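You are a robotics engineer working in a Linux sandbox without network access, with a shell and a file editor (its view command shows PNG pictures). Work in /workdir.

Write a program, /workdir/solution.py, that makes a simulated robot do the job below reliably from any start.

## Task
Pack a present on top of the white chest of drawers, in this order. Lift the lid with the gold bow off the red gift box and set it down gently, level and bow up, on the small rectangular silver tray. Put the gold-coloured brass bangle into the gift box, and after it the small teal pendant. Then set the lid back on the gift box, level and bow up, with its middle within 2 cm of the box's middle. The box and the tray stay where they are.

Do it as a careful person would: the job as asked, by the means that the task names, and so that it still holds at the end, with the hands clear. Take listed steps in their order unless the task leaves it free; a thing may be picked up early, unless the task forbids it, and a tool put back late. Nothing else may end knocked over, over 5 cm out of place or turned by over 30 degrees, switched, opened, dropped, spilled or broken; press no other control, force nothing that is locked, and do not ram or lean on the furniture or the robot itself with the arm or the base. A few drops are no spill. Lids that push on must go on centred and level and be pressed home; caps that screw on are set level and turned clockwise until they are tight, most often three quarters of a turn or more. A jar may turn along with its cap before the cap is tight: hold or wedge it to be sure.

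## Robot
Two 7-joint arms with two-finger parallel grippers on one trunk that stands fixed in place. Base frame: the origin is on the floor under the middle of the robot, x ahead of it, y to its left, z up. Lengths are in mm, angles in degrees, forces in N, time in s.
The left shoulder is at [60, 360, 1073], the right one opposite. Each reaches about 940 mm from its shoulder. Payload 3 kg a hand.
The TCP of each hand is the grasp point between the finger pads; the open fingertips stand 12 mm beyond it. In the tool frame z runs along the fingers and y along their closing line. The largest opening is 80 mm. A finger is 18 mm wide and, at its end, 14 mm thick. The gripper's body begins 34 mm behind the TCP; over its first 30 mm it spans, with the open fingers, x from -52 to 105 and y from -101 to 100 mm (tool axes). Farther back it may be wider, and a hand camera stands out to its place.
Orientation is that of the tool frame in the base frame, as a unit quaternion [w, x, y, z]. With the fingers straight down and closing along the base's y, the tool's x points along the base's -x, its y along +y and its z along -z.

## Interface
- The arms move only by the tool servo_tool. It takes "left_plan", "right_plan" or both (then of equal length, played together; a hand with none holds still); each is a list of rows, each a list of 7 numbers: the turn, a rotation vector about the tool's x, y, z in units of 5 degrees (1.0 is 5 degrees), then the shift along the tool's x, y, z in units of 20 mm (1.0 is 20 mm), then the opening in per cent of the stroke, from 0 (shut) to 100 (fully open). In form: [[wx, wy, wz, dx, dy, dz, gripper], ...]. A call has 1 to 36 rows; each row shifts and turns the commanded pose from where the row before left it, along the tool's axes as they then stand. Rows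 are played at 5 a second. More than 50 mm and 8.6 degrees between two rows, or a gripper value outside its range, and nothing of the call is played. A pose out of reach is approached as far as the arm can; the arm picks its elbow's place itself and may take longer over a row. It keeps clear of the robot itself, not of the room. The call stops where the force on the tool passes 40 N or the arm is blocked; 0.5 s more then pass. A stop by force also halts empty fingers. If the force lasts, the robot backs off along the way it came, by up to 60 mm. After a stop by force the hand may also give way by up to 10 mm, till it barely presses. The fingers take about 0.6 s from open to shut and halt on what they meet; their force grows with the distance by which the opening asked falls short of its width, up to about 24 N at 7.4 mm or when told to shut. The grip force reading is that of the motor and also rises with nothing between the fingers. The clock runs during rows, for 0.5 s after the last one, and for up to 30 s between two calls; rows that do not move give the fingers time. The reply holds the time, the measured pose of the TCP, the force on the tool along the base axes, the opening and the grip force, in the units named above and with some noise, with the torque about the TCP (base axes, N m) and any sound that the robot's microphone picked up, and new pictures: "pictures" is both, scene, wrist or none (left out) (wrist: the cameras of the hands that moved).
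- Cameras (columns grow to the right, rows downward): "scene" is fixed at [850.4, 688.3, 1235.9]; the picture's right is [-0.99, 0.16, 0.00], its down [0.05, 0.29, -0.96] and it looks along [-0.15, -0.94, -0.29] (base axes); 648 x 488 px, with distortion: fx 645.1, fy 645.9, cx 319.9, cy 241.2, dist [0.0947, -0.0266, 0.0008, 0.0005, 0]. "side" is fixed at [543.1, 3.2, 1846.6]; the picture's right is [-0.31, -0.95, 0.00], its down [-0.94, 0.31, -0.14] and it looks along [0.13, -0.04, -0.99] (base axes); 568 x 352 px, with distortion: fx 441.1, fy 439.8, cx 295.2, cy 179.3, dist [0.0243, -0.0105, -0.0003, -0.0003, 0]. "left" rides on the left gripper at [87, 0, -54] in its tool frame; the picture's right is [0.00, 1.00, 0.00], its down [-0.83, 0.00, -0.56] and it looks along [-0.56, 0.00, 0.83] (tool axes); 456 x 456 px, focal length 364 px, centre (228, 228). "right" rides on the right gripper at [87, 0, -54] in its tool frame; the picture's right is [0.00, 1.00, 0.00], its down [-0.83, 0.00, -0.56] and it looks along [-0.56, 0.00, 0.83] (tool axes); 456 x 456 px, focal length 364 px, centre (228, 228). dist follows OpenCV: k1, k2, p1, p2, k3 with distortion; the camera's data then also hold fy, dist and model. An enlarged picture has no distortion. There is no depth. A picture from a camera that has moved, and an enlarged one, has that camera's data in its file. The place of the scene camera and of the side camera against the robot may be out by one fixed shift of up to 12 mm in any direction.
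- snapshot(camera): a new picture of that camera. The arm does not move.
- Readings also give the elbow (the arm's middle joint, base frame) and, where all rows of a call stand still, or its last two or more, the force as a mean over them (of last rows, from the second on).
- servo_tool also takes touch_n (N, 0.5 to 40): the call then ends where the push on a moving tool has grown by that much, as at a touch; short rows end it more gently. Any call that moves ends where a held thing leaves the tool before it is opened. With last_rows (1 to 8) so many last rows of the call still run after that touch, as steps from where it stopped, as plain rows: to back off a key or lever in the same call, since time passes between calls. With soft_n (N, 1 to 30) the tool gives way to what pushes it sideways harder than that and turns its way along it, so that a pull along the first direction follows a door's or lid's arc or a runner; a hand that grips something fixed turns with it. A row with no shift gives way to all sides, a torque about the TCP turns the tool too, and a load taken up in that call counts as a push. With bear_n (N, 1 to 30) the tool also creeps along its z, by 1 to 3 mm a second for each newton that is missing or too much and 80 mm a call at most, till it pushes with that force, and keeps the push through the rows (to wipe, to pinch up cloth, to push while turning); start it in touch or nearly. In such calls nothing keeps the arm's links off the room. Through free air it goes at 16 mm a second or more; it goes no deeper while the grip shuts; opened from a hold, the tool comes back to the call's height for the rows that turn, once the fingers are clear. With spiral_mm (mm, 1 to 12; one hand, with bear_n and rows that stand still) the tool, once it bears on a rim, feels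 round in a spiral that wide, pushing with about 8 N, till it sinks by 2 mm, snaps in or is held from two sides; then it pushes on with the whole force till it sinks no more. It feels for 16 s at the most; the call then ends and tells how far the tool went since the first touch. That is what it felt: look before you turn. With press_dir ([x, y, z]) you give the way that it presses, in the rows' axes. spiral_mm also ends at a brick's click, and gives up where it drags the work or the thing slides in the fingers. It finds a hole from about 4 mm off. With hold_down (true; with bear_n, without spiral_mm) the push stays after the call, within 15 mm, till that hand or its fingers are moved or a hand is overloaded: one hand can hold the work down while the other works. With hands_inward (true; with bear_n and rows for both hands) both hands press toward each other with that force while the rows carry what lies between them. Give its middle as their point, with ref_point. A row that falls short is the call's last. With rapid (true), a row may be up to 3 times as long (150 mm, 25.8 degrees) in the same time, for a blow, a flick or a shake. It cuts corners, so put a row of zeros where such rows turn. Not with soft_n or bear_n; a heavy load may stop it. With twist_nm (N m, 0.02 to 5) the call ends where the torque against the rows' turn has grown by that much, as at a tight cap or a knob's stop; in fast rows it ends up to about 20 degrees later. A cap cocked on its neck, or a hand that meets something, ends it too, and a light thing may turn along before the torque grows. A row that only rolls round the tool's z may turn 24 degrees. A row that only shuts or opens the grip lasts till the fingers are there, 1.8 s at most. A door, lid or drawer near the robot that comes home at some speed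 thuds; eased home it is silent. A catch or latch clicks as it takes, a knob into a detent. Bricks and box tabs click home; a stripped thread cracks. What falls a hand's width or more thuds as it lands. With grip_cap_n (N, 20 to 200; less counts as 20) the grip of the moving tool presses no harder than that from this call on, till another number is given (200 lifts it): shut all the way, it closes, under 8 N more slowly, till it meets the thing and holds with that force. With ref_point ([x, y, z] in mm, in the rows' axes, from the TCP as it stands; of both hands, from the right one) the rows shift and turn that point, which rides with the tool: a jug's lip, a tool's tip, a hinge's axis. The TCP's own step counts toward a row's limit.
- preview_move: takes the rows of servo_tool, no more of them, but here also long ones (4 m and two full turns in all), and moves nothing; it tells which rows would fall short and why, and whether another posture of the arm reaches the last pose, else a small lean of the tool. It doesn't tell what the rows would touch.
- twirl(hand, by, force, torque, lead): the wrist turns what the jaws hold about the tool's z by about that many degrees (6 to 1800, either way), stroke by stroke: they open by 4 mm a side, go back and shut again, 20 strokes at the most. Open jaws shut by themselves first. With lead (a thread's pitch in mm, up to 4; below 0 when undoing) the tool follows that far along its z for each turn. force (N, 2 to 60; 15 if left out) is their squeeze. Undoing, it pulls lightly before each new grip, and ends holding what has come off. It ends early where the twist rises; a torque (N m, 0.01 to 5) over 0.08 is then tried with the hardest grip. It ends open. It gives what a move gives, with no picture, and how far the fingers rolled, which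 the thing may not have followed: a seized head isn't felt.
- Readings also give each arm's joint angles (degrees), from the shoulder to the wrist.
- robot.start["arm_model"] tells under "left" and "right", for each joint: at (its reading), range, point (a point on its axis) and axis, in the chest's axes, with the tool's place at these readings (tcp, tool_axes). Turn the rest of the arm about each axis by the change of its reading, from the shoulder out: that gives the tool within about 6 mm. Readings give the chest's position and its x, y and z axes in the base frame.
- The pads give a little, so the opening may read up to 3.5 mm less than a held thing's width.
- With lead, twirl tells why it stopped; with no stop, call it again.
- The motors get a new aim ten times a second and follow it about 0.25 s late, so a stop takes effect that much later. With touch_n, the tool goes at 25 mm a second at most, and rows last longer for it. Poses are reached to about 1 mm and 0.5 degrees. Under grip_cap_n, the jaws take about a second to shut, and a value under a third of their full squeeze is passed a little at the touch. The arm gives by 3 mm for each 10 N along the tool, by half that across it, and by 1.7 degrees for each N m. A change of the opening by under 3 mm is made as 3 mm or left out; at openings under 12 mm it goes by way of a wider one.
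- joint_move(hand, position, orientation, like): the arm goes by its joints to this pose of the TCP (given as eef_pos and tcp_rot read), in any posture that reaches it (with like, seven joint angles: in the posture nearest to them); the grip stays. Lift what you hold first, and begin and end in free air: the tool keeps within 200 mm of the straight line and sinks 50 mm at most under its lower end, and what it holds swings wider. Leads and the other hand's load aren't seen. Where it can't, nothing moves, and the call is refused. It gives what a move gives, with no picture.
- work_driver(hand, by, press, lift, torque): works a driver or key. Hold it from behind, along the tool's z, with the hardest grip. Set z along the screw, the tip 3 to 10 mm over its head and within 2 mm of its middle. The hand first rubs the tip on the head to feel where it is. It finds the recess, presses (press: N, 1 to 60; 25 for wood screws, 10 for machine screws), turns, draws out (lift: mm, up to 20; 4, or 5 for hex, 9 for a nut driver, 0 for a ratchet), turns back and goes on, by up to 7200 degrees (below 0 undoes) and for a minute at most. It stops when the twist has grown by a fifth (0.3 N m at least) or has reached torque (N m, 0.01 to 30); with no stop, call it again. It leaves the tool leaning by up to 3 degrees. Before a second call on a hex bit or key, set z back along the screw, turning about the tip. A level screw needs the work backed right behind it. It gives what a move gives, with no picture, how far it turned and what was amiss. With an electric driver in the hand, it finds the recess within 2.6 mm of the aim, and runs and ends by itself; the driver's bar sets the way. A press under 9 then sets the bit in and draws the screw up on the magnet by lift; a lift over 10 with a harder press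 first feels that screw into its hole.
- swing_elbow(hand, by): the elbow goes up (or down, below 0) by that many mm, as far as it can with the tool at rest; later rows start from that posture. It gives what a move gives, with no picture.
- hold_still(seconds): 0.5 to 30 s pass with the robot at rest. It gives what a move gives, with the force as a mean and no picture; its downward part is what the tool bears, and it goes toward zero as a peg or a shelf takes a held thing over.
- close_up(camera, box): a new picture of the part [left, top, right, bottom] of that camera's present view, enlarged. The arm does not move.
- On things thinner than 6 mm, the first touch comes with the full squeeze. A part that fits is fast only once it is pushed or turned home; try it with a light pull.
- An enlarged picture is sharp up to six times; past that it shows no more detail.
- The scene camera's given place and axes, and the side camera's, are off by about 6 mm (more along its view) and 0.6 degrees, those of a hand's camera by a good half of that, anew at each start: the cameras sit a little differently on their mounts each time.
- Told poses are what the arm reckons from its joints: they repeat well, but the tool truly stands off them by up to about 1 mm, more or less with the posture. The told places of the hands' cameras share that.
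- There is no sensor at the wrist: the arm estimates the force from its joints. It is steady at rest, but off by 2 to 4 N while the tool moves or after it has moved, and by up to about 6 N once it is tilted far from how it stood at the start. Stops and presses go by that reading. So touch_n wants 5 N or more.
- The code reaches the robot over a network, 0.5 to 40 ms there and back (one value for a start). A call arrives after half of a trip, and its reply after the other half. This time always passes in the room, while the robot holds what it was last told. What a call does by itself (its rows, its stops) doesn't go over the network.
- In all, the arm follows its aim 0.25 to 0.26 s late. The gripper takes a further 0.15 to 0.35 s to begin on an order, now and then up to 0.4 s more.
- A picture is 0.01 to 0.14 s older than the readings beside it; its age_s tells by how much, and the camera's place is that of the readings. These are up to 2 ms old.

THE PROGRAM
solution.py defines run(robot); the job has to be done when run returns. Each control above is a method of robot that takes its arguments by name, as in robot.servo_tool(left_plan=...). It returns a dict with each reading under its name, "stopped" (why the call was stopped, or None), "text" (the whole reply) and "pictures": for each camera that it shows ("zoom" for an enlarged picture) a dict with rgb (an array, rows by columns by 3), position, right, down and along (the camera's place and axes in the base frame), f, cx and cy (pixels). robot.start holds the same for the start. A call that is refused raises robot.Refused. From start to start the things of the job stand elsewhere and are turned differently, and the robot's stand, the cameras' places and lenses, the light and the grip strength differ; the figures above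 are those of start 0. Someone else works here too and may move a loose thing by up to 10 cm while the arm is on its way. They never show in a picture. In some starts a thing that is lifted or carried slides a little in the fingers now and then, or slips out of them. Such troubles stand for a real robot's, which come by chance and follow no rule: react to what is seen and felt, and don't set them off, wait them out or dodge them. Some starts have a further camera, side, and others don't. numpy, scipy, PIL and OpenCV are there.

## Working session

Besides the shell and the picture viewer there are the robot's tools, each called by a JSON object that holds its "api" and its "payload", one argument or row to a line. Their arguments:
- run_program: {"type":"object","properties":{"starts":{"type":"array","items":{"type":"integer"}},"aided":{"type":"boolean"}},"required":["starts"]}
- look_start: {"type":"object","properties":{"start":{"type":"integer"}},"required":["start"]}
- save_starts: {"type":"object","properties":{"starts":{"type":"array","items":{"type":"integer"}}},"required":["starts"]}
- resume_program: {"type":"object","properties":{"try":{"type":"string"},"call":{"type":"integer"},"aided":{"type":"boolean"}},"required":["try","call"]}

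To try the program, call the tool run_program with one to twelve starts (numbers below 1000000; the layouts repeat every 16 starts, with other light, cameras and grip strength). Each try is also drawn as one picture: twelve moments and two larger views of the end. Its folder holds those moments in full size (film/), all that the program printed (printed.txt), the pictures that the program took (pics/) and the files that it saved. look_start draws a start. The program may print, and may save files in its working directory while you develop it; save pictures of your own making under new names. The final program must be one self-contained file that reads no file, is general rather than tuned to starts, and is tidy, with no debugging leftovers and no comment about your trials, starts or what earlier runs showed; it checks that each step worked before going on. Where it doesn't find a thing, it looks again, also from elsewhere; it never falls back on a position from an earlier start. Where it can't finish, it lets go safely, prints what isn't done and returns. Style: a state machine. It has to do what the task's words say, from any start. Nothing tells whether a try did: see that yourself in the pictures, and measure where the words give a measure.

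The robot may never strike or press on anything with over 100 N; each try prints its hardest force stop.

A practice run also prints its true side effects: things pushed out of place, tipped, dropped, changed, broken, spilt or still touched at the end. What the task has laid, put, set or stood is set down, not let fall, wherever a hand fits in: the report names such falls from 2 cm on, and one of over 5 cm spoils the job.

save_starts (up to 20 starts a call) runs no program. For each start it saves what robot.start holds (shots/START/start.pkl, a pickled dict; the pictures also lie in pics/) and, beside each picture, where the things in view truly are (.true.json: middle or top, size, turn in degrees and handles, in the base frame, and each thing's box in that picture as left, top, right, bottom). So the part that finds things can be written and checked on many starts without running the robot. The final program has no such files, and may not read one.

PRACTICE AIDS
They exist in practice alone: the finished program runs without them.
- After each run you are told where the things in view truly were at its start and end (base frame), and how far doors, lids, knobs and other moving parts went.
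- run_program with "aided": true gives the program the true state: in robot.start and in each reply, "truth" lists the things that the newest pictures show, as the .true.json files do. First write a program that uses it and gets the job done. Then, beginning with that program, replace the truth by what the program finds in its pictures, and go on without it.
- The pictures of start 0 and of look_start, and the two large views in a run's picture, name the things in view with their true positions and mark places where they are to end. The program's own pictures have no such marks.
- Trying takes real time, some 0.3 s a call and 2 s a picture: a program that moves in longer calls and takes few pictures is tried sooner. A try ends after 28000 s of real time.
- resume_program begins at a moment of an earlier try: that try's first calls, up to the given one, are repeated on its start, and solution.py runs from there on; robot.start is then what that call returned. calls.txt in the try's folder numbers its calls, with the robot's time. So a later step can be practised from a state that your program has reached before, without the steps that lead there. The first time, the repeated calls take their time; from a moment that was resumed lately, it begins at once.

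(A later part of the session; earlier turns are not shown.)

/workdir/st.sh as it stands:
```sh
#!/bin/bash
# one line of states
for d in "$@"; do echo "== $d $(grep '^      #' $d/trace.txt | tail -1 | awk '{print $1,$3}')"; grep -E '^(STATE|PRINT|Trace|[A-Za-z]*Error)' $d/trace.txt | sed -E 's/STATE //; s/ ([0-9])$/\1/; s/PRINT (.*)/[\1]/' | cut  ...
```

{"api": "run_program", "payload": {
  "starts": [165,166,167,168,169,170,171,172,173,174,175,176]
}}

```text
start 165: the program ran to its end; ended at 195 s after 122 calls; force stops 0; side effects: none; picture: runs/037_start165/film.png
truly, at the start (base frame, mm): box lid middle [849.0, 10.0, 892.0], turned -180.0 degrees; silver tray top [704.0, 122.0, 864.0], turned 171.0 degrees; brass bangle middle [653.0, -27.0, 868.0], turned -62.0 degrees; gift box middle [849.0, 10.0, 876.0], turned 180.0 degrees; teal resin pendant middle [733.0, -119.0, 863.0], turned -165.0 degrees; kitchen scale tare button middle [684.0, 275.0, 879.0], slid to -0.0 (shut 0.0, open 2.0); kitchen scale middle [770.0, 330.0, 869.0], turned -90.0 degrees; rubber stamp middle [720.0, -215.0, 899.0], turned -90.0 degrees; silver display tray middle [704.0, 122.0, 864.0], turned 171.0 degrees; ink pad middle [770.0, -335.0, 868.0], turned -90.0 degrees
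truly, at the end (base frame, mm): box lid middle [850.0, 11.0, 892.0], turned -179.0 degrees; silver tray top [704.0, 122.0, 864.0], turned 171.0 degrees; brass bangle middle [850.0, 10.0, 872.0], turned -70.0 degrees; gift box middle [850.0, 11.0, 876.0], turned -179.0 degrees; teal resin pendant middle [851.0, 7.0, 867.0], turned -147.0 degrees; kitchen scale tare button middle [684.0, 275.0, 879.0], slid to -0.0 (shut 0.0, open 2.0); ink pad middle [770.0, -335.0, 868.0], turned -90.0 degrees; kitchen scale middle [770.0, 330.0, 869.0], turned -90.0 degrees; rubber stamp middle [720.0, -215.0, 899.0], turned -90.0 degrees
truly, parts that move: kitchen scale tare button slides from 0 (shut) to 2 (open) mm: -0 at the start, -0 to -0 on the way, -0 at the end; middle left small parts cabinet drawer slides from 0 (shut) to 125 (open) mm: 0 at the start, 0 to 0 on the way, 0 at the end; bottom left small parts cabinet drawer slides from 0 (shut) to 125 (open) mm: 0 at the start, 0 to 0 on the way, 0 at the end; middle second small parts cabinet drawer slides from 0 (shut) to 125 (open) mm: 0 at the start, 0 to 0 on the way, 0 at the end; bottom second small parts cabinet drawer slides from 0 (shut) to 125 (open) mm: 0 at the start, 0 to 0 on the way, 0 at the end; middle third small parts cabinet drawer slides from 0 (shut) to 125 (open) mm: 0 at the start, 0 to 0 on the way, 0 at the end; bottom third small parts cabinet drawer slides from 0 (shut) to 125 (open) mm: 0 at the start, 0 to 0 on the way, 0 at the end; middle right small parts cabinet drawer slides from 0 (shut) to 125 (open) mm: 0 at the start, 0 to 0 on the way, 0 at the end
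The present is packed.

start 166: the program ran to its end; ended at 254 s after 151 calls; force stops 0; side effects: none; picture: runs/037_start166/film.png
truly, at the start (base frame, mm): box lid middle [807.0, -25.0, 892.0], turned 180.0 degrees; silver tray top [889.0, 117.0, 864.0], turned 101.0 degrees; brass bangle middle [937.0, -270.0, 868.0], turned -102.0 degrees; gift box middle [807.0, -25.0, 876.0], turned 180.0 degrees; teal resin pendant middle [630.0, 21.0, 863.0], turned 42.0 degrees; kitchen scale tare button middle [584.0, 275.0, 879.0], slid to -0.0 (shut 0.0, open 2.0); rubber stamp middle [679.0, -250.0, 899.0], turned -90.0 degrees; kitchen scale middle [670.0, 330.0, 869.0], turned -90.0 degrees; ink pad middle [729.0, -370.0, 868.0], turned -90.0 degrees; pencil middle [883.0, -374.0, 949.0], turned -29.0 degrees; bottom left small parts cabinet drawer middle [915.0, 146.0, 1160.0], slid to 0.0 (shut 0.0, open 125.0); pen middle [886.0, -405.0, 935.0], turned 29.0 degrees; middle left small parts cabinet drawer middle [915.0, 146.0, 1257.0], slid to 0.0 (shut 0.0, open 125.0); bottom right small parts cabinet drawer middle [915.0, -145.0, 1160.0], slid to 0.0 (shut 0.0, open 125.0); pen middle [909.0, -418.0, 935.0], turned 91.0 degrees; marker pen middle [913.0, -373.0, 931.0], turned 17.0 degrees
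truly, at the end (base frame, mm): box lid middle [808.0, -29.0, 892.0], turned -179.0 degrees; silver tray top [889.0, 117.0, 864.0], turned 101.0 degrees; brass bangle middle [809.0, -27.0, 872.0], turned -79.0 degrees; gift box middle [808.0, -29.0, 876.0], turned -179.0 degrees; teal resin pendant middle [805.0, -26.0, 867.0], turned 67.0 degrees; kitchen scale middle [670.0, 330.0, 869.0], turned -90.0 degrees; kitchen scale tare button middle [584.0, 275.0, 879.0], slid to -0.0 (shut 0.0, open 2.0); ink pad middle [729.0, -370.0, 868.0], turned -90.0 degrees; rubber stamp middle [679.0, -250.0, 899.0], turned -90.0 degrees; pencil middle [883.0, -374.0, 949.0], turned -29.0 degrees; pen middle [886.0, -405.0, 935.0], turned 29.0 degrees; pen middle [909.0, -418.0, 935.0], turned 91.0 degrees; marker pen middle [913.0, -373.0, 931.0], turned 17.0 degrees; pencil middle [938.0, -405.0, 949.0], turned 150.0 degrees; pen pot middle [911.0, -390.0, 909.0], turned -90.0 degrees; pen middle [935.0, -376.0, 935.0], turned -152.0 degrees
truly, parts that move: kitchen scale tare button slides from 0 (shut) to 2 (open) mm: -0 at the start, -0 to -0 on the way, -0 at the end; bottom left small parts cabinet drawer slides from 0 (shut) to 125 (open) mm: 0 at the start, 0 to 0 on the way, 0 at the end; middle left small parts cabinet drawer slides from 0 (shut) to 125 (open) mm: 0 at the start, 0 to 0 on the way, 0 at the end; bottom right small parts cabinet drawer slides from 0 (shut) to 125 (open) mm: 0 at the start, 0 to 0 on the way, 0 at the end; middle right small parts cabinet drawer slides from 0 (shut) to 125 (open) mm: 0 at the start, 0 to 0 on the way, 0 at the end; top right small parts cabinet drawer slides from 0 (shut) to 125 (open) mm: 0 at the start, 0 to 0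 on the way, 0 at the end; top left small parts cabinet drawer slides from 0 (shut) to 125 (open) mm: 0 at the start, 0 to 0 on the way, 0 at the end; middle second small parts cabinet drawer slides from 0 (shut) to 125 (open) mm: 0 at the start, 0 to 0 on the way, 0 at the end
The present is packed.

start 167: the program ran to its end; ended at 202 s after 124 calls; force stops 0; side effects: none; picture: runs/037_start167/film.png
truly, at the start (base frame, mm): box lid middle [853.0, -125.0, 892.0], turned -180.0 degrees; silver tray top [675.0, -78.0, 864.0], turned -5.0 degrees; brass bangle middle [856.0, -277.0, 868.0], turned 55.0 degrees; gift box middle [853.0, -125.0, 876.0], turned -180.0 degrees; teal resin pendant middle [633.0, -179.0, 863.0], turned -166.0 degrees; kitchen scale tare button middle [634.0, 175.0, 879.0], slid to -0.0 (shut 0.0, open 2.0); kitchen scale middle [720.0, 230.0, 869.0], turned -90.0 degrees; bottom left small parts cabinet drawer middle [965.0, 45.0, 1160.0], slid to 0.0 (shut 0.0, open 125.0); middle left small parts cabinet drawer middle [965.0, 45.0, 1257.0], slid to 0.0 (shut 0.0, open 125.0); silver display tray middle [675.0, -78.0, 864.0], turned -5.0 degrees; bottom second small parts cabinet drawer middle [965.0, -51.0, 1160.0], slid to 0.0 (shut 0.0, open 125.0); brass key ring middle [966.0, -51.0, 1230.0], turned 180.0 degrees; middle second small parts cabinet drawer middle [965.0, -51.0, 1257.0], slid to 0.0 (shut 0.0, open 125.0); rubber stamp middle [724.0, -350.0, 899.0], turned -90.0 degrees; order card middle [970.0, 150.0, 860.0], turned -180.0 degrees; bottom third small parts cabinet drawer middle [965.0, -148.0, 1160.0], slid to 0.0 (shut 0.0, open 125.0)
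truly, at the end (base frame, mm): box lid middle [853.0, -125.0, 892.0], turned -178.0 degrees; silver tray top [675.0, -78.0, 864.0], turned -5.0 degrees; brass bangle middle [855.0, -124.0, 872.0], turned 66.0 degrees; gift box middle [854.0, -125.0, 876.0], turned -178.0 degrees; teal resin pendant middle [858.0, -125.0, 867.0], turned -101.0 degrees; rubber stamp middle [724.0, -350.0, 899.0], turned -90.0 degrees; ink pad middle [774.0, -470.0, 868.0], turned -90.0 degrees; kitchen scale middle [720.0, 230.0, 869.0], turned -90.0 degrees; kitchen scale tare button middle [634.0, 175.0, 879.0], slid to -0.0 (shut 0.0, open 2.0); pencil middle [933.0, -474.0, 949.0], turned -29.0 degrees; pen middle [936.0, -505.0, 935.0], turned 29.0 degrees
truly, parts that move: kitchen scale tare button slides from 0 (shut) to 2 (open) mm: -0 at the start, -0 to -0 on the way, -0 at the end; bottom left small parts cabinet drawer slides from 0 (shut) to 125 (open) mm: 0 at the start, 0 to 0 on the way, 0 at the end; middle left small parts cabinet drawer slides from 0 (shut) to 125 (open) mm: 0 at the start, 0 to 0 on the way, 0 at the end; bottom second small parts cabinet drawer slides from 0 (shut) to 125 (open) mm: 0 at the start, 0 to 0 on the way, 0 at the end; middle second small parts cabinet drawer slides from 0 (shut) to 125 (open) mm: 0 at the start, 0 to 0 on the way, 0 at the end; bottom third small parts cabinet drawer slides from 0 (shut) to 125 (open) mm: 0 at the start, 0 to 0 on the way, 0 at the end; bottom right small parts cabinet drawer slides from 0 (shut) to 125 (open) mm: 0 at the start, 0 to 0 on the way, 0 at the end; middle right small parts cabinet drawer slides from 0 (shut) to 125 (open) mm: 0 at the start, 0 to 0 on the way, 0 at the end
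The present is packed.

start 168: the program ran to its end; ended at 360 s after 150 calls; force stops 0; side effects: none; picture: runs/037_start168/film.png
truly, at the start (base frame, mm): box lid middle [906.0, -75.0, 892.0], turned 180.0 degrees; silver tray top [773.0, 36.0, 864.0], turned 113.0 degrees; brass bangle middle [699.0, -156.0, 868.0], turned -147.0 degrees; gift box middle [906.0, -75.0, 876.0], turned 180.0 degrees; teal resin pendant middle [595.0, -45.0, 863.0], turned 125.0 degrees; kitchen scale tare button middle [634.0, 225.0, 879.0], slid to -0.0 (shut 0.0, open 2.0); rubber stamp middle [777.0, -300.0, 899.0], turned -90.0 degrees; kitchen scale middle [720.0, 280.0, 869.0], turned -90.0 degrees; silver display tray middle [773.0, 36.0, 864.0], turned 113.0 degrees; bottom left small parts cabinet drawer middle [965.0, 95.0, 1160.0], slid to 0.0 (shut 0.0, open 125.0); middle left small parts cabinet drawer middle [965.0, 95.0, 1257.0], slid to 0.0 (shut 0.0, open 125.0); bottom right small parts cabinet drawer middle [965.0, -196.0, 1160.0], slid to 0.0 (shut 0.0, open 125.0); middle right small parts cabinet drawer middle [965.0, -196.0, 1257.0], slid to 0.0 (shut 0.0, open 125.0); bottom second small parts cabinet drawer middle [965.0, -2.0, 1160.0], slid to 0.0 (shut 0.0, open 125.0); middle second small parts cabinet drawer middle [965.0, -2.0, 1257.0], slid to 0.0 (shut 0.0, open 125.0); ink pad middle [827.0, -420.0, 868.0], turned -90.0 degrees
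truly, at the end (base frame, mm): box lid middle [772.0, 32.0, 895.0], turned -179.0 degrees; silver tray top [773.0, 36.0, 864.0], turned 113.0 degrees; brass bangle middle [706.0, -155.0, 868.0], turned -162.0 degrees; gift box middle [973.0, -42.0, 876.0], turned 178.0 degrees; teal resin pendant middle [595.0, -45.0, 863.0], turned 125.0 degrees; kitchen scale tare button middle [634.0, 225.0, 879.0], slid to -0.0 (shut 0.0, open 2.0); kitchen scale middle [720.0, 280.0, 869.0], turned -90.0 degrees; rubber stamp middle [777.0, -300.0, 899.0], turned -90.0 degrees; ink pad middle [827.0, -420.0, 868.0], turned -90.0 degrees; pencil middle [933.0, -424.0, 949.0], turned -29.0 degrees; pen middle [936.0, -455.0, 935.0], turned 29.0 degrees
truly, parts that move: kitchen scale tare button slides from 0 (shut) to 2 (open) mm: -0 at the start, -0 to -0 on the way, -0 at the end; bottom left small parts cabinet drawer slides from 0 (shut) to 125 (open) mm: 0 at the start, 0 to 0 on the way, 0 at the end; middle left small parts cabinet drawer slides from 0 (shut) to 125 (open) mm: 0 at the start, 0 to 0 on the way, 0 at the end; bottom right small parts cabinet drawer slides from 0 (shut) to 125 (open) mm: 0 at the start, 0 to 0 on the way, 0 at the end; middle right small parts cabinet drawer slides from 0 (shut) to 125 (open) mm: 0 at the start, 0 to 0 on the way, 0 at the end; bottom second small parts cabinet drawer slides from 0 (shut) to 125 (open) mm: 0 at the start, 0 to 0 on the way, 0 at the end; middle second small parts cabinet drawer slides from 0 (shut) to 125 (open) mm: 0 at the start, 0 to 0 on the way, 0 at the end; bottom third small parts cabinet drawer slides from 0 (shut) to 125 (open) mm: 0 at the start, 0 to 0 on the way, 0 at the end
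No clear way to take the bangle
No clear way to take the bangle
No clear way to take the bangle
No clear way to take the bangle
Not done: the bangle into the box; the pendant into the box; the lid onto the box

start 169: the program ran to its end; ended at 501 s after 308 calls; force stops 0; side effects: none; picture: runs/037_start169/film.png
truly, at the start (base frame, mm): box lid middle [749.0, 31.0, 892.0], turned 180.0 degrees; silver tray top [664.0, 163.0, 864.0], turned 8.0 degrees; brass bangle middle [931.0, -103.0, 868.0], turned -39.0 degrees; gift box middle [749.0, 31.0, 876.0], turned 180.0 degrees; teal resin pendant middle [616.0, 40.0, 863.0], turned 103.0 degrees; rubber stamp middle [620.0, -194.0, 899.0], turned -90.0 degrees; kitchen scale tare button middle [584.0, 275.0, 879.0], slid to -0.0 (shut 0.0, open 2.0); ink pad middle [670.0, -314.0, 868.0], turned -90.0 degrees; bottom right small parts cabinet drawer middle [915.0, -146.0, 1160.0], slid to 0.0 (shut 0.0, open 125.0); kitchen scale middle [670.0, 330.0, 869.0], turned -90.0 degrees; middle right small parts cabinet drawer middle [915.0, -146.0, 1257.0], slid to 0.0 (shut 0.0, open 125.0); silver display tray middle [664.0, 163.0, 864.0], turned 8.0 degrees; bottom third small parts cabinet drawer middle [915.0, -49.0, 1160.0], slid to 0.0 (shut 0.0, open 125.0); middle third small parts cabinet drawer middle [915.0, -49.0, 1257.0], slid to 0.0 (shut 0.0, open 125.0); pencil middle [883.0, -374.0, 949.0], turned -29.0 degrees; bottom second small parts cabinet drawer middle [915.0, 48.0, 1160.0], slid to 0.0 (shut 0.0, open 125.0)
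truly, at the end (base frame, mm): box lid middle [751.0, 39.0, 892.0], turned -176.0 degrees; silver tray top [664.0, 163.0, 864.0], turned 8.0 degrees; brass bangle middle [754.0, 40.0, 872.0], turned -21.0 degrees; gift box middle [751.0, 38.0, 876.0], turned -176.0 degrees; teal resin pendant middle [749.0, 37.0, 867.0], turned 123.0 degrees; kitchen scale middle [670.0, 330.0, 869.0], turned -90.0 degrees; kitchen scale tare button middle [584.0, 275.0, 879.0], slid to -0.0 (shut 0.0, open 2.0); ink pad middle [670.0, -314.0, 868.0], turned -90.0 degrees; rubber stamp middle [620.0, -194.0, 899.0], turned -90.0 degrees; pencil middle [883.0, -374.0, 949.0], turned -29.0 degrees; pen middle [886.0, -405.0, 935.0], turned 29.0 degrees; silver display tray middle [664.0, 163.0, 864.0], turned 8.0 degrees; marker pen middle [913.0, -373.0, 931.0], turned 17.0 degrees; pen pot middle [910.0, -390.0, 909.0], turned -90.0 degrees; pen middle [935.0, -376.0, 935.0], turned -152.0 degrees
truly, parts that move: kitchen scale tare button slides from 0 (shut) to 2 (open) mm: -0 at the start, -0 to -0 on the way, -0 at the end; bottom right small parts cabinet drawer slides from 0 (shut) to 125 (open) mm: 0 at the start, 0 to 0 on the way, 0 at the end; middle right small parts cabinet drawer slides from 0 (shut) to 125 (open) mm: 0 at the start, 0 to 0 on the way, 0 at the end; bottom third small parts cabinet drawer slides from 0 (shut) to 125 (open) mm: 0 at the start, 0 to 0 on the way, 0 at the end; middle third small parts cabinet drawer slides from 0 (shut) to 125 (open) mm: 0 at the start, 0 to 0 on the way, 0 at the end; bottom second small parts cabinet drawer slides from 0 (shut) to 125 (open) mm: 0 at the start, 0 to 0 on the way, 0 at the end; bottom left small parts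 cabinet drawer slides from 0 (shut) to 125 (open) mm: 0 at the start, 0 to 0 on the way, 0 at the end; middle left small parts cabinet drawer slides from 0 (shut) to 125 (open) mm: 0 at the start, 0 to 0 on the way, 0 at the end
Setback: the fingers met something over the lid
The present is packed.

start 170: the program ran to its end; ended at 204 s after 126 calls; force stops 0; side effects: none; picture: runs/037_start170/film.png
truly, at the start (base frame, mm): box lid middle [868.0, -75.0, 892.0], turned 180.0 degrees; silver tray top [798.0, 132.0, 864.0], turned 179.0 degrees; brass bangle middle [634.0, -285.0, 868.0], turned 151.0 degrees; gift box middle [868.0, -75.0, 876.0], turned 180.0 degrees; teal resin pendant middle [694.0, 39.0, 863.0], turned 146.0 degrees; kitchen scale tare button middle [634.0, 225.0, 879.0], slid to -0.0 (shut 0.0, open 2.0); kitchen scale middle [720.0, 280.0, 869.0], turned -90.0 degrees; rubber stamp middle [739.0, -300.0, 899.0], turned -90.0 degrees; silver display tray middle [798.0, 132.0, 864.0], turned 179.0 degrees; ink pad middle [789.0, -420.0, 868.0], turned -90.0 degrees; silver hook clasp middle [927.0, 102.0, 1230.0], turned -100.0 degrees; bottom left small parts cabinet drawer middle [965.0, 95.0, 1160.0], slid to 0.0 (shut 0.0, open 125.0); bottom right small parts cabinet drawer middle [965.0, -196.0, 1160.0], slid to 0.0 (shut 0.0, open 125.0); middle left small parts cabinet drawer middle [965.0, 95.0, 1257.0], slid to 0.0 (shut 0.0, open 125.0); pencil middle [933.0, -424.0, 949.0], turned -29.0 degrees
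truly, at the end (base frame, mm): box lid middle [868.0, -79.0, 892.0], turned 180.0 degrees; silver tray top [798.0, 132.0, 864.0], turned 179.0 degrees; brass bangle middle [868.0, -76.0, 872.0], turned 157.0 degrees; gift box middle [868.0, -78.0, 876.0], turned 180.0 degrees; teal resin pendant middle [864.0, -79.0, 867.0], turned 129.0 degrees; rubber stamp middle [739.0, -300.0, 899.0], turned -90.0 degrees; ink pad middle [789.0, -420.0, 868.0], turned -90.0 degrees; kitchen scale tare button middle [634.0, 225.0, 879.0], slid to -0.0 (shut 0.0, open 2.0); kitchen scale middle [720.0, 280.0, 869.0], turned -90.0 degrees; pencil middle [933.0, -424.0, 949.0], turned -29.0 degrees; pen middle [936.0, -455.0, 935.0], turned 29.0 degrees
truly, parts that move: kitchen scale tare button slides from 0 (shut) to 2 (open) mm: -0 at the start, -0 to -0 on the way, -0 at the end; bottom left small parts cabinet drawer slides from 0 (shut) to 125 (open) mm: 0 at the start, 0 to 0 on the way, 0 at the end; bottom right small parts cabinet drawer slides from 0 (shut) to 125 (open) mm: 0 at the start, 0 to 0 on the way, 0 at the end; middle left small parts cabinet drawer slides from 0 (shut) to 125 (open) mm: 0 at the start, 0 to 0 on the way, 0 at the end; middle right small parts cabinet drawer slides from 0 (shut) to 125 (open) mm: 0 at the start, 0 to 0 on the way, 0 at the end; bottom third small parts cabinet drawer slides from 0 (shut) to 125 (open) mm: 0 at the start, 0 to 0 on the way, 0 at the end; middle third small parts cabinet drawer slides from 0 (shut) to 125 (open) mm: 0 at the start, 0 to 0 on the way, 0 at the end; top left small parts cabinet drawer slides from 0 (shut) to 125 (open) mm: 0 at the start, 0 to 0 on the way, 0 at the end
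The present is packed.

start 171: the program ran to its end; ended at 239 s after 152 calls; force stops 0; side effects: none; picture: runs/037_start171/film.png
truly, at the start (base frame, mm): box lid middle [799.0, -23.0, 892.0], turned 180.0 degrees; silver tray top [873.0, 98.0, 864.0], turned -171.0 degrees; brass bangle middle [890.0, -223.0, 868.0], turned 72.0 degrees; gift box middle [799.0, -23.0, 876.0], turned 180.0 degrees; teal resin pendant middle [662.0, 37.0, 863.0], turned 101.0 degrees; rubber stamp middle [670.0, -248.0, 899.0], turned -90.0 degrees; kitchen scale tare button middle [634.0, 225.0, 879.0], slid to -0.0 (shut 0.0, open 2.0); kitchen scale middle [720.0, 280.0, 869.0], turned -90.0 degrees; ink pad middle [720.0, -368.0, 868.0], turned -90.0 degrees; bottom left small parts cabinet drawer middle [965.0, 95.0, 1160.0], slid to 0.0 (shut 0.0, open 125.0); middle left small parts cabinet drawer middle [965.0, 95.0, 1257.0], slid to 0.0 (shut 0.0, open 125.0); bottom second small parts cabinet drawer middle [965.0, -2.0, 1160.0], slid to 0.0 (shut 0.0, open 125.0); silver display tray middle [873.0, 98.0, 864.0], turned -171.0 degrees; top left small parts cabinet drawer middle [965.0, 95.0, 1354.0], slid to 0.0 (shut 0.0, open 125.0); middle second small parts cabinet drawer middle [965.0, -2.0, 1257.0], slid to 0.0 (shut 0.0, open 125.0)
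truly, at the end (base frame, mm): box lid middle [802.0, -26.0, 892.0], turned -179.0 degrees; silver tray top [873.0, 98.0, 864.0], turned -171.0 degrees; brass bangle middle [803.0, -24.0, 872.0], turned 92.0 degrees; gift box middle [801.0, -25.0, 876.0], turned -178.0 degrees; teal resin pendant middle [799.0, -24.0, 867.0], turned 97.0 degrees; ink pad middle [720.0, -368.0, 868.0], turned -90.0 degrees; rubber stamp middle [670.0, -248.0, 899.0], turned -90.0 degrees; kitchen scale tare button middle [634.0, 225.0, 879.0], slid to -0.0 (shut 0.0, open 2.0); kitchen scale middle [720.0, 280.0, 869.0], turned -90.0 degrees; pencil middle [933.0, -424.0, 949.0], turned -29.0 degrees; pen middle [936.0, -455.0, 935.0], turned 29.0 degrees
truly, parts that move: kitchen scale tare button slides from 0 (shut) to 2 (open) mm: -0 at the start, -0 to -0 on the way, -0 at the end; bottom left small parts cabinet drawer slides from 0 (shut) to 125 (open) mm: 0 at the start, 0 to 0 on the way, 0 at the end; middle left small parts cabinet drawer slides from 0 (shut) to 125 (open) mm: 0 at the start, 0 to 0 on the way, 0 at the end; bottom second small parts cabinet drawer slides from 0 (shut) to 125 (open) mm: 0 at the start, 0 to 0 on the way, 0 at the end; top left small parts cabinet drawer slides from 0 (shut) to 125 (open) mm: 0 at the start, 0 to 0 on the way, 0 at the end; middle second small parts cabinet drawer slides from 0 (shut) to 125 (open) mm: 0 at the start, 0 to 0 on the way, 0 at the end; bottom right small parts cabinet drawer slides from 0 (shut) to 125 (open) mm: 0 at the start, 0 to 0 on the way, 0 at the end; middle right small parts cabinet drawer slides from 0 (shut) to 125 (open) mm: 0 at the start, 0 to 0 on the way, 0 at the end
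Setback: stopped in row 3 (left hand): the held thing left the tool; the commanded pose is now the measured one
Lost the lid
The present is packed.

start 172: the program ran to its end; ended at 203 s after 126 calls; force stops 0; side effects: none; picture: runs/037_start172/film.png
truly, at the start (base frame, mm): box lid middle [820.0, -25.0, 892.0], turned 180.0 degrees; silver tray top [730.0, 165.0, 864.0], turned 177.0 degrees; brass bangle middle [588.0, -105.0, 868.0], turned -130.0 degrees; gift box middle [820.0, -25.0, 876.0], turned 180.0 degrees; teal resin pendant middle [940.0, -170.0, 863.0], turned 34.0 degrees; kitchen scale tare button middle [584.0, 275.0, 879.0], slid to -0.0 (shut 0.0, open 2.0); kitchen scale middle [670.0, 330.0, 869.0], turned -90.0 degrees; bottom left small parts cabinet drawer middle [915.0, 145.0, 1160.0], slid to 0.0 (shut 0.0, open 125.0); silver display tray middle [730.0, 165.0, 864.0], turned 177.0 degrees; rubber stamp middle [691.0, -250.0, 899.0], turned -90.0 degrees; bottom second small parts cabinet drawer middle [915.0, 48.0, 1160.0], slid to 0.0 (shut 0.0, open 125.0); ink pad middle [741.0, -370.0, 868.0], turned -90.0 degrees; middle second small parts cabinet drawer middle [915.0, 48.0, 1257.0], slid to 0.0 (shut 0.0, open 125.0); middle right small parts cabinet drawer middle [915.0, -146.0, 1257.0], slid to 0.0 (shut 0.0, open 125.0); bottom right small parts cabinet drawer middle [915.0, -146.0, 1160.0], slid to 0.0 (shut 0.0, open 125.0); pencil middle [883.0, -374.0, 949.0], turned -29.0 degrees
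truly, at the end (base frame, mm): box lid middle [822.0, -26.0, 892.0], turned -179.0 degrees; silver tray top [730.0, 165.0, 864.0], turned 177.0 degrees; brass bangle middle [821.0, -24.0, 872.0], turned -137.0 degrees; gift box middle [821.0, -26.0, 876.0], turned -179.0 degrees; teal resin pendant middle [817.0, -21.0, 867.0], turned 55.0 degrees; kitchen scale middle [670.0, 330.0, 869.0], turned -90.0 degrees; kitchen scale tare button middle [584.0, 275.0, 879.0], slid to -0.0 (shut 0.0, open 2.0); ink pad middle [741.0, -370.0, 868.0], turned -90.0 degrees; rubber stamp middle [691.0, -250.0, 899.0], turned -90.0 degrees; pencil middle [883.0, -374.0, 949.0], turned -29.0 degrees; pen middle [886.0, -405.0, 935.0], turned 29.0 degrees; pen middle [909.0, -418.0, 935.0], turned 91.0 degrees; marker pen middle [913.0, -373.0, 931.0], turned 17.0 degrees; pencil middle [938.0, -406.0, 949.0], turned 150.0 degrees; pen pot middle [910.0, -390.0, 909.0], turned -90.0 degrees; pen middle [935.0, -376.0, 935.0], turned -152.0 degrees
truly, parts that move: kitchen scale tare button slides from 0 (shut) to 2 (open) mm: -0 at the start, -0 to -0 on the way, -0 at the end; bottom left small parts cabinet drawer slides from 0 (shut) to 125 (open) mm: 0 at the start, 0 to 0 on the way, 0 at the end; bottom second small parts cabinet drawer slides from 0 (shut) to 125 (open) mm: 0 at the start, 0 to 0 on the way, 0 at the end; middle second small parts cabinet drawer slides from 0 (shut) to 125 (open) mm: 0 at the start, 0 to 0 on the way, 0 at the end; middle right small parts cabinet drawer slides from 0 (shut) to 125 (open) mm: 0 at the start, 0 to 0 on the way, 0 at the end; bottom right small parts cabinet drawer slides from 0 (shut) to 125 (open) mm: 0 at the start,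 0 to 0 on the way, 0 at the end; top right small parts cabinet drawer slides from 0 (shut) to 125 (open) mm: 0 at the start, 0 to 0 on the way, 0 at the end; bottom third small parts cabinet drawer slides from 0 (shut) to 125 (open) mm: 0 at the start, 0 to 0 on the way, 0 at the end
The present is packed.

start 173: the program ran to its end; ended at 195 s after 123 calls; force stops 0; side effects: none; picture: runs/037_start173/film.png
truly, at the start (base frame, mm): box lid middle [792.0, -25.0, 892.0], turned 180.0 degrees; silver tray top [674.0, 54.0, 864.0], turned 82.0 degrees; brass bangle middle [752.0, -139.0, 868.0], turned 161.0 degrees; gift box middle [792.0, -25.0, 876.0], turned 180.0 degrees; teal resin pendant middle [615.0, -93.0, 863.0], turned 138.0 degrees; kitchen scale tare button middle [584.0, 275.0, 879.0], slid to -0.0 (shut 0.0, open 2.0); kitchen scale middle [670.0, 330.0, 869.0], turned -90.0 degrees; silver hook clasp middle [877.0, 152.0, 1230.0], turned -100.0 degrees; rubber stamp middle [663.0, -250.0, 899.0], turned -90.0 degrees; silver display tray middle [674.0, 54.0, 864.0], turned 82.0 degrees; bottom left small parts cabinet drawer middle [915.0, 145.0, 1160.0], slid to 0.0 (shut 0.0, open 125.0); middle left small parts cabinet drawer middle [915.0, 145.0, 1257.0], slid to 0.0 (shut 0.0, open 125.0); ink pad middle [713.0, -370.0, 868.0], turned -90.0 degrees; bottom second small parts cabinet drawer middle [915.0, 48.0, 1160.0], slid to 0.0 (shut 0.0, open 125.0); middle second small parts cabinet drawer middle [915.0, 48.0, 1257.0], slid to 0.0 (shut 0.0, open 125.0); top left small parts cabinet drawer middle [915.0, 145.0, 1354.0], slid to 0.0 (shut 0.0, open 125.0)
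truly, at the end (base frame, mm): box lid middle [792.0, -22.0, 892.0], turned -178.0 degrees; silver tray top [674.0, 54.0, 864.0], turned 82.0 degrees; brass bangle middle [793.0, -21.0, 872.0], turned 150.0 degrees; gift box middle [792.0, -22.0, 876.0], turned -178.0 degrees; teal resin pendant middle [789.0, -23.0, 867.0], turned 118.0 degrees; ink pad middle [713.0, -370.0, 868.0], turned -90.0 degrees; kitchen scale middle [670.0, 330.0, 869.0], turned -90.0 degrees; kitchen scale tare button middle [584.0, 275.0, 879.0], slid to -0.0 (shut 0.0, open 2.0); rubber stamp middle [663.0, -250.0, 899.0], turned -90.0 degrees; pencil middle [883.0, -374.0, 949.0], turned -29.0 degrees; pen pot middle [910.0, -390.0, 909.0], turned -90.0 degrees; silver hook clasp middle [877.0, 152.0, 1230.0], turned -100.0 degrees
truly, parts that move: kitchen scale tare button slides from 0 (shut) to 2 (open) mm: -0 at the start, -0 to -0 on the way, -0 at the end; bottom left small parts cabinet drawer slides from 0 (shut) to 125 (open) mm: 0 at the start, 0 to 0 on the way, 0 at the end; middle left small parts cabinet drawer slides from 0 (shut) to 125 (open) mm: 0 at the start, 0 to 0 on the way, 0 at the end; bottom second small parts cabinet drawer slides from 0 (shut) to 125 (open) mm: 0 at the start, 0 to 0 on the way, 0 at the end; middle second small parts cabinet drawer slides from 0 (shut) to 125 (open) mm: 0 at the start, 0 to 0 on the way, 0 at the end; top left small parts cabinet drawer slides from 0 (shut) to 125 (open) mm: 0 at the start, 0 to 0 on the way, 0 at the end; bottom right small parts cabinet drawer slides from 0 (shut) to 125 (open) mm: 0 at the start, 0 to 0 on the way, 0 at the end; middle right small parts cabinet drawer slides from 0 (shut) to 125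 (open) mm: 0 at the start, 0 to 0 on the way, 0 at the end
The present is packed.

start 174: the program ran to its end; ended at 268 s after 160 calls; force stops 0; side effects: none; picture: runs/037_start174/film.png
truly, at the start (base frame, mm): box lid middle [849.0, 13.0, 892.0], turned -180.0 degrees; silver tray top [756.0, 163.0, 864.0], turned 90.0 degrees; brass bangle middle [872.0, 118.0, 868.0], turned 1.0 degrees; gift box middle [849.0, 13.0, 876.0], turned -180.0 degrees; teal resin pendant middle [701.0, -42.0, 863.0], turned 17.0 degrees; kitchen scale tare button middle [684.0, 275.0, 879.0], slid to -0.0 (shut 0.0, open 2.0); rubber stamp middle [720.0, -212.0, 899.0], turned -90.0 degrees; kitchen scale middle [770.0, 330.0, 869.0], turned -90.0 degrees; silver display tray middle [756.0, 163.0, 864.0], turned 90.0 degrees; silver hook clasp middle [977.0, 153.0, 1230.0], turned -100.0 degrees; ink pad middle [770.0, -332.0, 868.0], turned -90.0 degrees; bottom left small parts cabinet drawer middle [1015.0, 146.0, 1160.0], slid to 0.0 (shut 0.0, open 125.0)
truly, at the end (base frame, mm): box lid middle [850.0, 14.0, 892.0], turned -179.0 degrees; silver tray top [756.0, 163.0, 864.0], turned 90.0 degrees; brass bangle middle [854.0, 12.0, 872.0], turned -42.0 degrees; gift box middle [851.0, 14.0, 876.0], turned -179.0 degrees; teal resin pendant middle [851.0, 16.0, 867.0], turned 40.0 degrees; kitchen scale tare button middle [684.0, 275.0, 879.0], slid to -0.0 (shut 0.0, open 2.0); ink pad middle [770.0, -332.0, 868.0], turned -90.0 degrees; kitchen scale middle [770.0, 330.0, 869.0], turned -90.0 degrees; rubber stamp middle [720.0, -212.0, 899.0], turned -90.0 degrees
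truly, parts that move: kitchen scale tare button slides from 0 (shut) to 2 (open) mm: -0 at the start, -0 to -0 on the way, -0 at the end; bottom left small parts cabinet drawer slides from 0 (shut) to 125 (open) mm: 0 at the start, 0 to 0 on the way, 0 at the end; middle left small parts cabinet drawer slides from 0 (shut) to 125 (open) mm: 0 at the start, 0 to 0 on the way, 0 at the end; top left small parts cabinet drawer slides from 0 (shut) to 125 (open) mm: 0 at the start, 0 to 0 on the way, 0 at the end; middle second small parts cabinet drawer slides from 0 (shut) to 125 (open) mm: 0 at the start, 0 to 0 on the way, 0 at the end; bottom second small parts cabinet drawer slides from 0 (shut) to 125 (open) mm: 0 at the start, 0 to 0 on the way, 0 at the end; top second small parts cabinet drawer slides from 0 (shut) to 125 (open) mm: 0 at the start, 0 to 0 on the way, 0 at the end; middle third small parts cabinet drawer slides from 0 (shut) to 125 (open) mm: 0 at the start, 0 to 0 on the way, 0 at the end
The present is packed.

start 175: the program ran to its end; ended at 237 s after 145 calls; force stops 0; side effects: none; picture: runs/037_start175/film.png
truly, at the start (base frame, mm): box lid middle [848.0, -75.0, 892.0], turned 180.0 degrees; silver tray top [644.0, 58.0, 864.0], turned 56.0 degrees; brass bangle middle [954.0, -328.0, 868.0], turned 112.0 degrees; gift box middle [848.0, -75.0, 876.0], turned 180.0 degrees; teal resin pendant middle [631.0, -100.0, 863.0], turned 10.0 degrees; kitchen scale tare button middle [634.0, 225.0, 879.0], slid to -0.0 (shut 0.0, open 2.0); silver display tray middle [644.0, 58.0, 864.0], turned 56.0 degrees; rubber stamp middle [719.0, -300.0, 899.0], turned -90.0 degrees; kitchen scale middle [720.0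, 280.0, 869.0], turned -90.0 degrees; ink pad middle [769.0, -420.0, 868.0], turned -90.0 degrees; bottom left small parts cabinet drawer middle [965.0, 96.0, 1160.0], slid to 0.0 (shut 0.0, open 125.0); middle left small parts cabinet drawer middle [965.0, 96.0, 1257.0], slid to 0.0 (shut 0.0, open 125.0); bottom second small parts cabinet drawer middle [965.0, -1.0, 1160.0], slid to 0.0 (shut 0.0, open 125.0)
truly, at the end (base frame, mm): box lid middle [849.0, -77.0, 892.0], turned -178.0 degrees; silver tray top [644.0, 58.0, 864.0], turned 56.0 degrees; brass bangle middle [847.0, -77.0, 872.0], turned 111.0 degrees; gift box middle [849.0, -77.0, 876.0], turned -178.0 degrees; teal resin pendant middle [842.0, -76.0, 867.0], turned 78.0 degrees; rubber stamp middle [719.0, -300.0, 899.0], turned -90.0 degrees; ink pad middle [769.0, -420.0, 868.0], turned -90.0 degrees; kitchen scale tare button middle [634.0, 225.0, 879.0], slid to -0.0 (shut 0.0, open 2.0); kitchen scale middle [720.0, 280.0, 869.0], turned -90.0 degrees; pencil middle [933.0, -424.0, 949.0], turned -29.0 degrees; pen middle [936.0, -455.0, 935.0], turned 29.0 degrees
truly, parts that move: kitchen scale tare button slides from 0 (shut) to 2 (open) mm: -0 at the start, -0 to -0 on the way, -0 at the end; bottom left small parts cabinet drawer slides from 0 (shut) to 125 (open) mm: 0 at the start, 0 to 0 on the way, 0 at the end; middle left small parts cabinet drawer slides from 0 (shut) to 125 (open) mm: 0 at the start, 0 to 0 on the way, 0 at the end; bottom second small parts cabinet drawer slides from 0 (shut) to 125 (open) mm: 0 at the start, 0 to 0 on the way, 0 at the end; bottom right small parts cabinet drawer slides from 0 (shut) to 125 (open) mm: 0 at the start, 0 to 0 on the way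, 0 at the end; middle right small parts cabinet drawer slides from 0 (shut) to 125 (open) mm: 0 at the start, 0 to 0 on the way, 0 at the end; bottom third small parts cabinet drawer slides from 0 (shut) to 125 (open) mm: 0 at the start, 0 to 0 on the way, 0 at the end; top right small parts cabinet drawer slides from 0 (shut) to 125 (open) mm: 0 at the start, 0 to 0 on the way, 0 at the end
Setback: the lid stopped short of its seat
The present is packed.

start 176: the program ran to its end; ended at 295 s after 193 calls; force stops 0; side effects: none; picture: runs/037_start176/film.png
truly, at the start (base frame, mm): box lid middle [832.0, -75.0, 892.0], turned 180.0 degrees; silver tray top [903.0, 53.0, 864.0], turned -3.0 degrees; brass bangle middle [630.0, -103.0, 868.0], turned 165.0 degrees; gift box middle [832.0, -75.0, 876.0], turned 180.0 degrees; teal resin pendant middle [905.0, -280.0, 863.0], turned 108.0 degrees; kitchen scale tare button middle [634.0, 225.0, 879.0], slid to -0.0 (shut 0.0, open 2.0); bottom left small parts cabinet drawer middle [965.0, 95.0, 1160.0], slid to 0.0 (shut 0.0, open 125.0); kitchen scale middle [720.0, 280.0, 869.0], turned -90.0 degrees; middle left small parts cabinet drawer middle [965.0, 95.0, 1257.0], slid to 0.0 (shut 0.0, open 125.0); bottom second small parts cabinet drawer middle [965.0, -2.0, 1160.0], slid to 0.0 (shut 0.0, open 125.0); middle second small parts cabinet drawer middle [965.0, -2.0, 1257.0], slid to 0.0 (shut 0.0, open 125.0); silver display tray middle [903.0, 53.0, 864.0], turned -3.0 degrees; top left small parts cabinet drawer middle [965.0, 95.0, 1354.0], slid to 0.0 (shut 0.0, open 125.0); bottom third small parts cabinet drawer middle [965.0, -99.0, 1160.0], slid to 0.0 (shut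 0.0, open 125.0); top second small parts cabinet drawer middle [965.0, -2.0, 1354.0], slid to 0.0 (shut 0.0, open 125.0); middle third small parts cabinet drawer middle [965.0, -99.0, 1257.0], slid to 0.0 (shut 0.0, open 125.0)
truly, at the end (base frame, mm): box lid middle [833.0, -76.0, 892.0], turned 180.0 degrees; silver tray top [903.0, 53.0, 864.0], turned -3.0 degrees; brass bangle middle [834.0, -75.0, 872.0], turned 163.0 degrees; gift box middle [832.0, -76.0, 876.0], turned 180.0 degrees; teal resin pendant middle [829.0, -77.0, 867.0], turned 136.0 degrees; rubber stamp middle [704.0, -300.0, 899.0], turned -90.0 degrees; ink pad middle [754.0, -420.0, 868.0], turned -90.0 degrees; kitchen scale tare button middle [634.0, 225.0, 879.0], slid to -0.0 (shut 0.0, open 2.0); kitchen scale middle [720.0, 280.0, 869.0], turned -90.0 degrees; pencil middle [933.0, -424.0, 949.0], turned -29.0 degrees; pen middle [936.0, -455.0, 935.0], turned 29.0 degrees
truly, parts that move: kitchen scale tare button slides from 0 (shut) to 2 (open) mm: -0 at the start, -0 to -0 on the way, -0 at the end; bottom left small parts cabinet drawer slides from 0 (shut) to 125 (open) mm: 0 at the start, 0 to 0 on the way, 0 at the end; middle left small parts cabinet drawer slides from 0 (shut) to 125 (open) mm: 0 at the start, 0 to 0 on the way, 0 at the end; bottom second small parts cabinet drawer slides from 0 (shut) to 125 (open) mm: 0 at the start, 0 to 0 on the way, 0 at the end; middle second small parts cabinet drawer slides from 0 (shut) to 125 (open) mm: 0 at the start, 0 to 0 on the way, 0 at the end; top left small parts cabinet drawer slides from 0 (shut) to 125 (open) mm: 0 at the start, 0 to 0 on the way, 0 at the end; bottom third small parts cabinet drawer slides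 from 0 (shut) to 125 (open) mm: 0 at the start, 0 to 0 on the way, 0 at the end; top second small parts cabinet drawer slides from 0 (shut) to 125 (open) mm: 0 at the start, 0 to 0 on the way, 0 at the end
Setback: stopped in row 2 (right hand): the held thing left the tool; the commanded pose is now the measured one
Lost the pendant
Setback: stopped in row 3 (left hand): the held thing left the tool; the commanded pose is now the measured one
Lost the lid
Setback: stopped in row 9 (left hand): the held thing left the tool; the commanded pose is now the measured one
Lost the lid
The present is packed.
```

```bash
cd /workdir && for s in 168 169 171 176; do ./st.sh runs/037_start$s; done; grep -v '^      #' runs/037_start168/trace.txt | cut -c1-130 | sed -n 1,48p
```

```text
== runs/037_start168 #150 t=360
survey0 choose0 approach0 grasp0 pick_up0 leave_box0 carry0 set_down0 check0 choose0 approach1 grasp1 pick_up1 carry1 set_aside1 survey1 choose1 [No clear way to take the bangle] survey1 choose1 [No clear way to take the bangle] survey1 choose1 [No clear way to take the bangle] survey1 choose1 [No clear way to take the bangle] survey1 choose1 give_up1 [Not done: the bangle into the box; the pendant into the box; the lid onto the box] 
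== runs/037_start169 #308 t=501
survey0 choose0 approach0 grasp0 [Setback: the fingers met something over the lid] recover0 search0 choose0 approach0 grasp0 pick_up0 leave_box0 carry0 set_down0 check0 search0 survey0 choose0 search0 choose0 approach0 search0 survey0 choose0 search0 choose0 approach0 search0 survey0 choose0 search0 choose0 approach0 search0 choose0 approach0 grasp0 pick_up0 carry0 set_down0 check0 choose0 approach1 choose1 approach1 grasp1 pick_up1 carry1 set_down1 check1 choose1 approach2 choose2 approach2 choose2 approach2 choose2 approach2 grasp2 pick_up2 carry2 set_down2 check2 choose2 approach3 grasp3 pick_up3 carry3 set_down3 check3 choose3 approach3 grasp3 pick_up3 leave_box3 carry3 set_down3 check3 choose3 finish3 [The present is packed.] 
== runs/037_start171 #152 t=239
survey0 choose0 approach0 grasp0 pick_up0 leave_box0 carry0 set_down0 check0 choose0 approach1 grasp1 pick_up1 carry1 set_down1 check1 choose1 approach2 grasp2 pick_up2 carry2 set_down2 check2 choose2 approach3 grasp3 pick_up3 [Setback: stopped in row 3 (left hand): the held thing left the tool; the commanded pose is now the measured o recover3 [Lost the lid] search3 choose3 approach3 grasp3 pick_up3 carry3 set_down3 check3 choose3 finish3 [The present is packed.] 
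== runs/037_start176 #193 t=295
survey0 choose0 approach0 grasp0 pick_up0 leave_box0 carry0 set_down0 check0 choose0 approach1 grasp1 pick_up1 carry1 set_down1 check1 choose1 approach2 grasp2 pick_up2 carry2 [Setback: stopped in row 2 (right hand): the held thing left the tool; the commanded pose is now the measured  recover2 [Lost the pendant] search2 choose2 approach2 grasp2 pick_up2 carry2 set_down2 check2 choose2 approach3 grasp3 pick_up3 [Setback: stopped in row 3 (left hand): the held thing left the tool; the commanded pose is now the measured o recover3 [Lost the lid] search3 choose3 approach3 grasp3 pick_up3 carry3 [Setback: stopped in row 9 (left hand): the held thing left the tool; the commanded pose is now the measured o recover3 [Lost the lid] search3 choose3 approach3 grasp3 pick_up3 carry3 set_down3 check3 choose3 finish3 [The present is packed.] 
STATE survey 0
    locate lid -> [904.5, -75.7, 871.4] yaw -0.4 tilt 4.0   nfit 2 [904.5, -75.7, 871.4] yaw -0.4 tilt 4.0 0.81 1.00 | [911.1, -74
    locate tray -> [774.0, 32.0, 860.0] yaw -68.0 tilt 0.0   nfit 0 
    locate bangle -> [702.1, -155.4, 860.0] yaw 0.0 tilt 0.0   nfit 10 [898.8, -60.1, 875.4] yaw 0.7 tilt 10.3 0.16 1.00 | [899.8,
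    locate pendant -> [600.0, -44.2, 860.0] yaw -150.7 tilt 0.0   nfit 4 [602.3, -42.9, 887.4] yaw -0.8 tilt 0.0 0.40 1.00 | [599.
STATE choose 0
    plan lid right score 21 lean 35 head 3
STATE approach 0
    locate lid -> [907.5, -75.0, 866.0] yaw -0.1 tilt 0.0   nfit 2 [907.6, -75.0, 865.1] yaw -0.0 tilt 0.3 0.80 1.00 | [907.5, -75
    locate lid -> [907.5, -75.1, 866.0] yaw -0.1 tilt 0.0   nfit 2 [907.4, -75.1, 865.0] yaw -0.1 tilt 0.4 0.75 0.68 | [907.5, -75
STATE grasp 0
STATE pick_up 0
    still_held True held [-26.3   0.5  42.6]   nfit 2 [907.1, -74.5, 906.4] yaw -1.5 tilt 0.5 1.00 0.44 | [907.1, -74.5, 906.4] ya
STATE leave_box 0
    still_held True held [-26.2   0.5  42.6]   nfit 2 [872.1, -76.8, 908.3] yaw -1.5 tilt 0.5 1.00 0.35 | [872.1, -76.8, 908.3] ya
    box_is_gone False nfit 2 [907.7, -74.6, 860.0] yaw -0.2 tilt 0.0 1.00 0.39
STATE carry 0
    still_held True held [-26.    0.3  42.7]   nfit 2 [679.8, 20.8, 907.7] yaw 1.8 tilt 0.5 0.99 0.51 | [679.8, 20.8, 907.7] yaw 1
STATE set_down 0
    still_held True held [-26.1   0.5  42.6]   nfit 2 [774.1, 31.5, 888.8] yaw 1.9 tilt 1.3 0.98 0.51 | [774.1, 31.5, 888.8] yaw 1
STATE check 0
    locate lid -> [773.3, 32.2, 869.0] yaw 1.4 tilt 0.0   nfit 2 [773.3, 32.2, 868.4] yaw 1.4 tilt 0.1 0.79 0.97 | [773.3, 32.2, 8
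STATE choose 0
    plan bangle right score 17 lean 30 head 15
STATE approach 1
    locate bangle -> [700.4, -155.6, 860.0] yaw 0.1 tilt 0.0   nfit 2 [700.4, -155.6, 860.5] yaw 0.8 tilt 0.7 1.00 1.00 | [700.4, 
    locate bangle -> [700.3, -155.9, 860.0] yaw 0.0 tilt 0.0   nfit 2 [700.4, -155.9, 858.7] yaw -1.0 tilt 0.5 0.94 0.70 | [700.3,
STATE grasp 1
STATE pick_up 1
    still_held True held [-9.7  0.  18.9]   nfit 2 [698.8, -156.9, 878.5] yaw 1.0 tilt 0.3 0.90 0.48 | [698.8, -156.9, 878.5] yaw 
STATE carry 1
    still_held True held [-9.6  0.  18.9]   nfit 2 [829.8, -94.3, 908.9] yaw -0.0 tilt 0.2 0.88 0.49 | [829.8, -94.3, 908.9] yaw 0
    locate box -> None   nfit 12 [819.0, -70.0, 860.0] yaw 25.7 tilt 0.0 0.10 0.46 | [820.6, -69.2, 860.0] yaw 24.8 tilt 0.0 0.12 
STATE set_aside 1
STATE survey 1
    locate box -> [975.2, -44.5, 860.0] yaw -2.6 tilt 0.0   nfit 10 [950.2, -517.8, 860.0] yaw 36.7 tilt 0.0 0.06 1.00 | [950.1, -
    locate lid -> [773.1, 29.3, 869.0] yaw 2.0 tilt 0.0   nfit 2 [772.5, 30.6, 873.2] yaw 2.2 tilt 1.4 0.71 1.00 | [773.1, 29.3, 8
    locate bangle -> [709.2, -153.6, 860.0] yaw 0.0 tilt 0.0   nfit 12 [752.2, -12.6, 896.8] yaw 2.2 tilt 6.4 0.12 1.00 | [753.0, 
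    locate pendant -> [599.9, -43.5, 860.0] yaw -146.6 tilt 0.0   nfit 6 [602.8, -42.2, 888.8] yaw -1.5 tilt 0.0 0.40 1.00 | [599.
STATE choose 1
    plan bangle None
    plan bangle None
    plan bangle None
    plan bangle None
    plan bangle None
    plan bangle None
    plan bangle None
    plan bangle None
```

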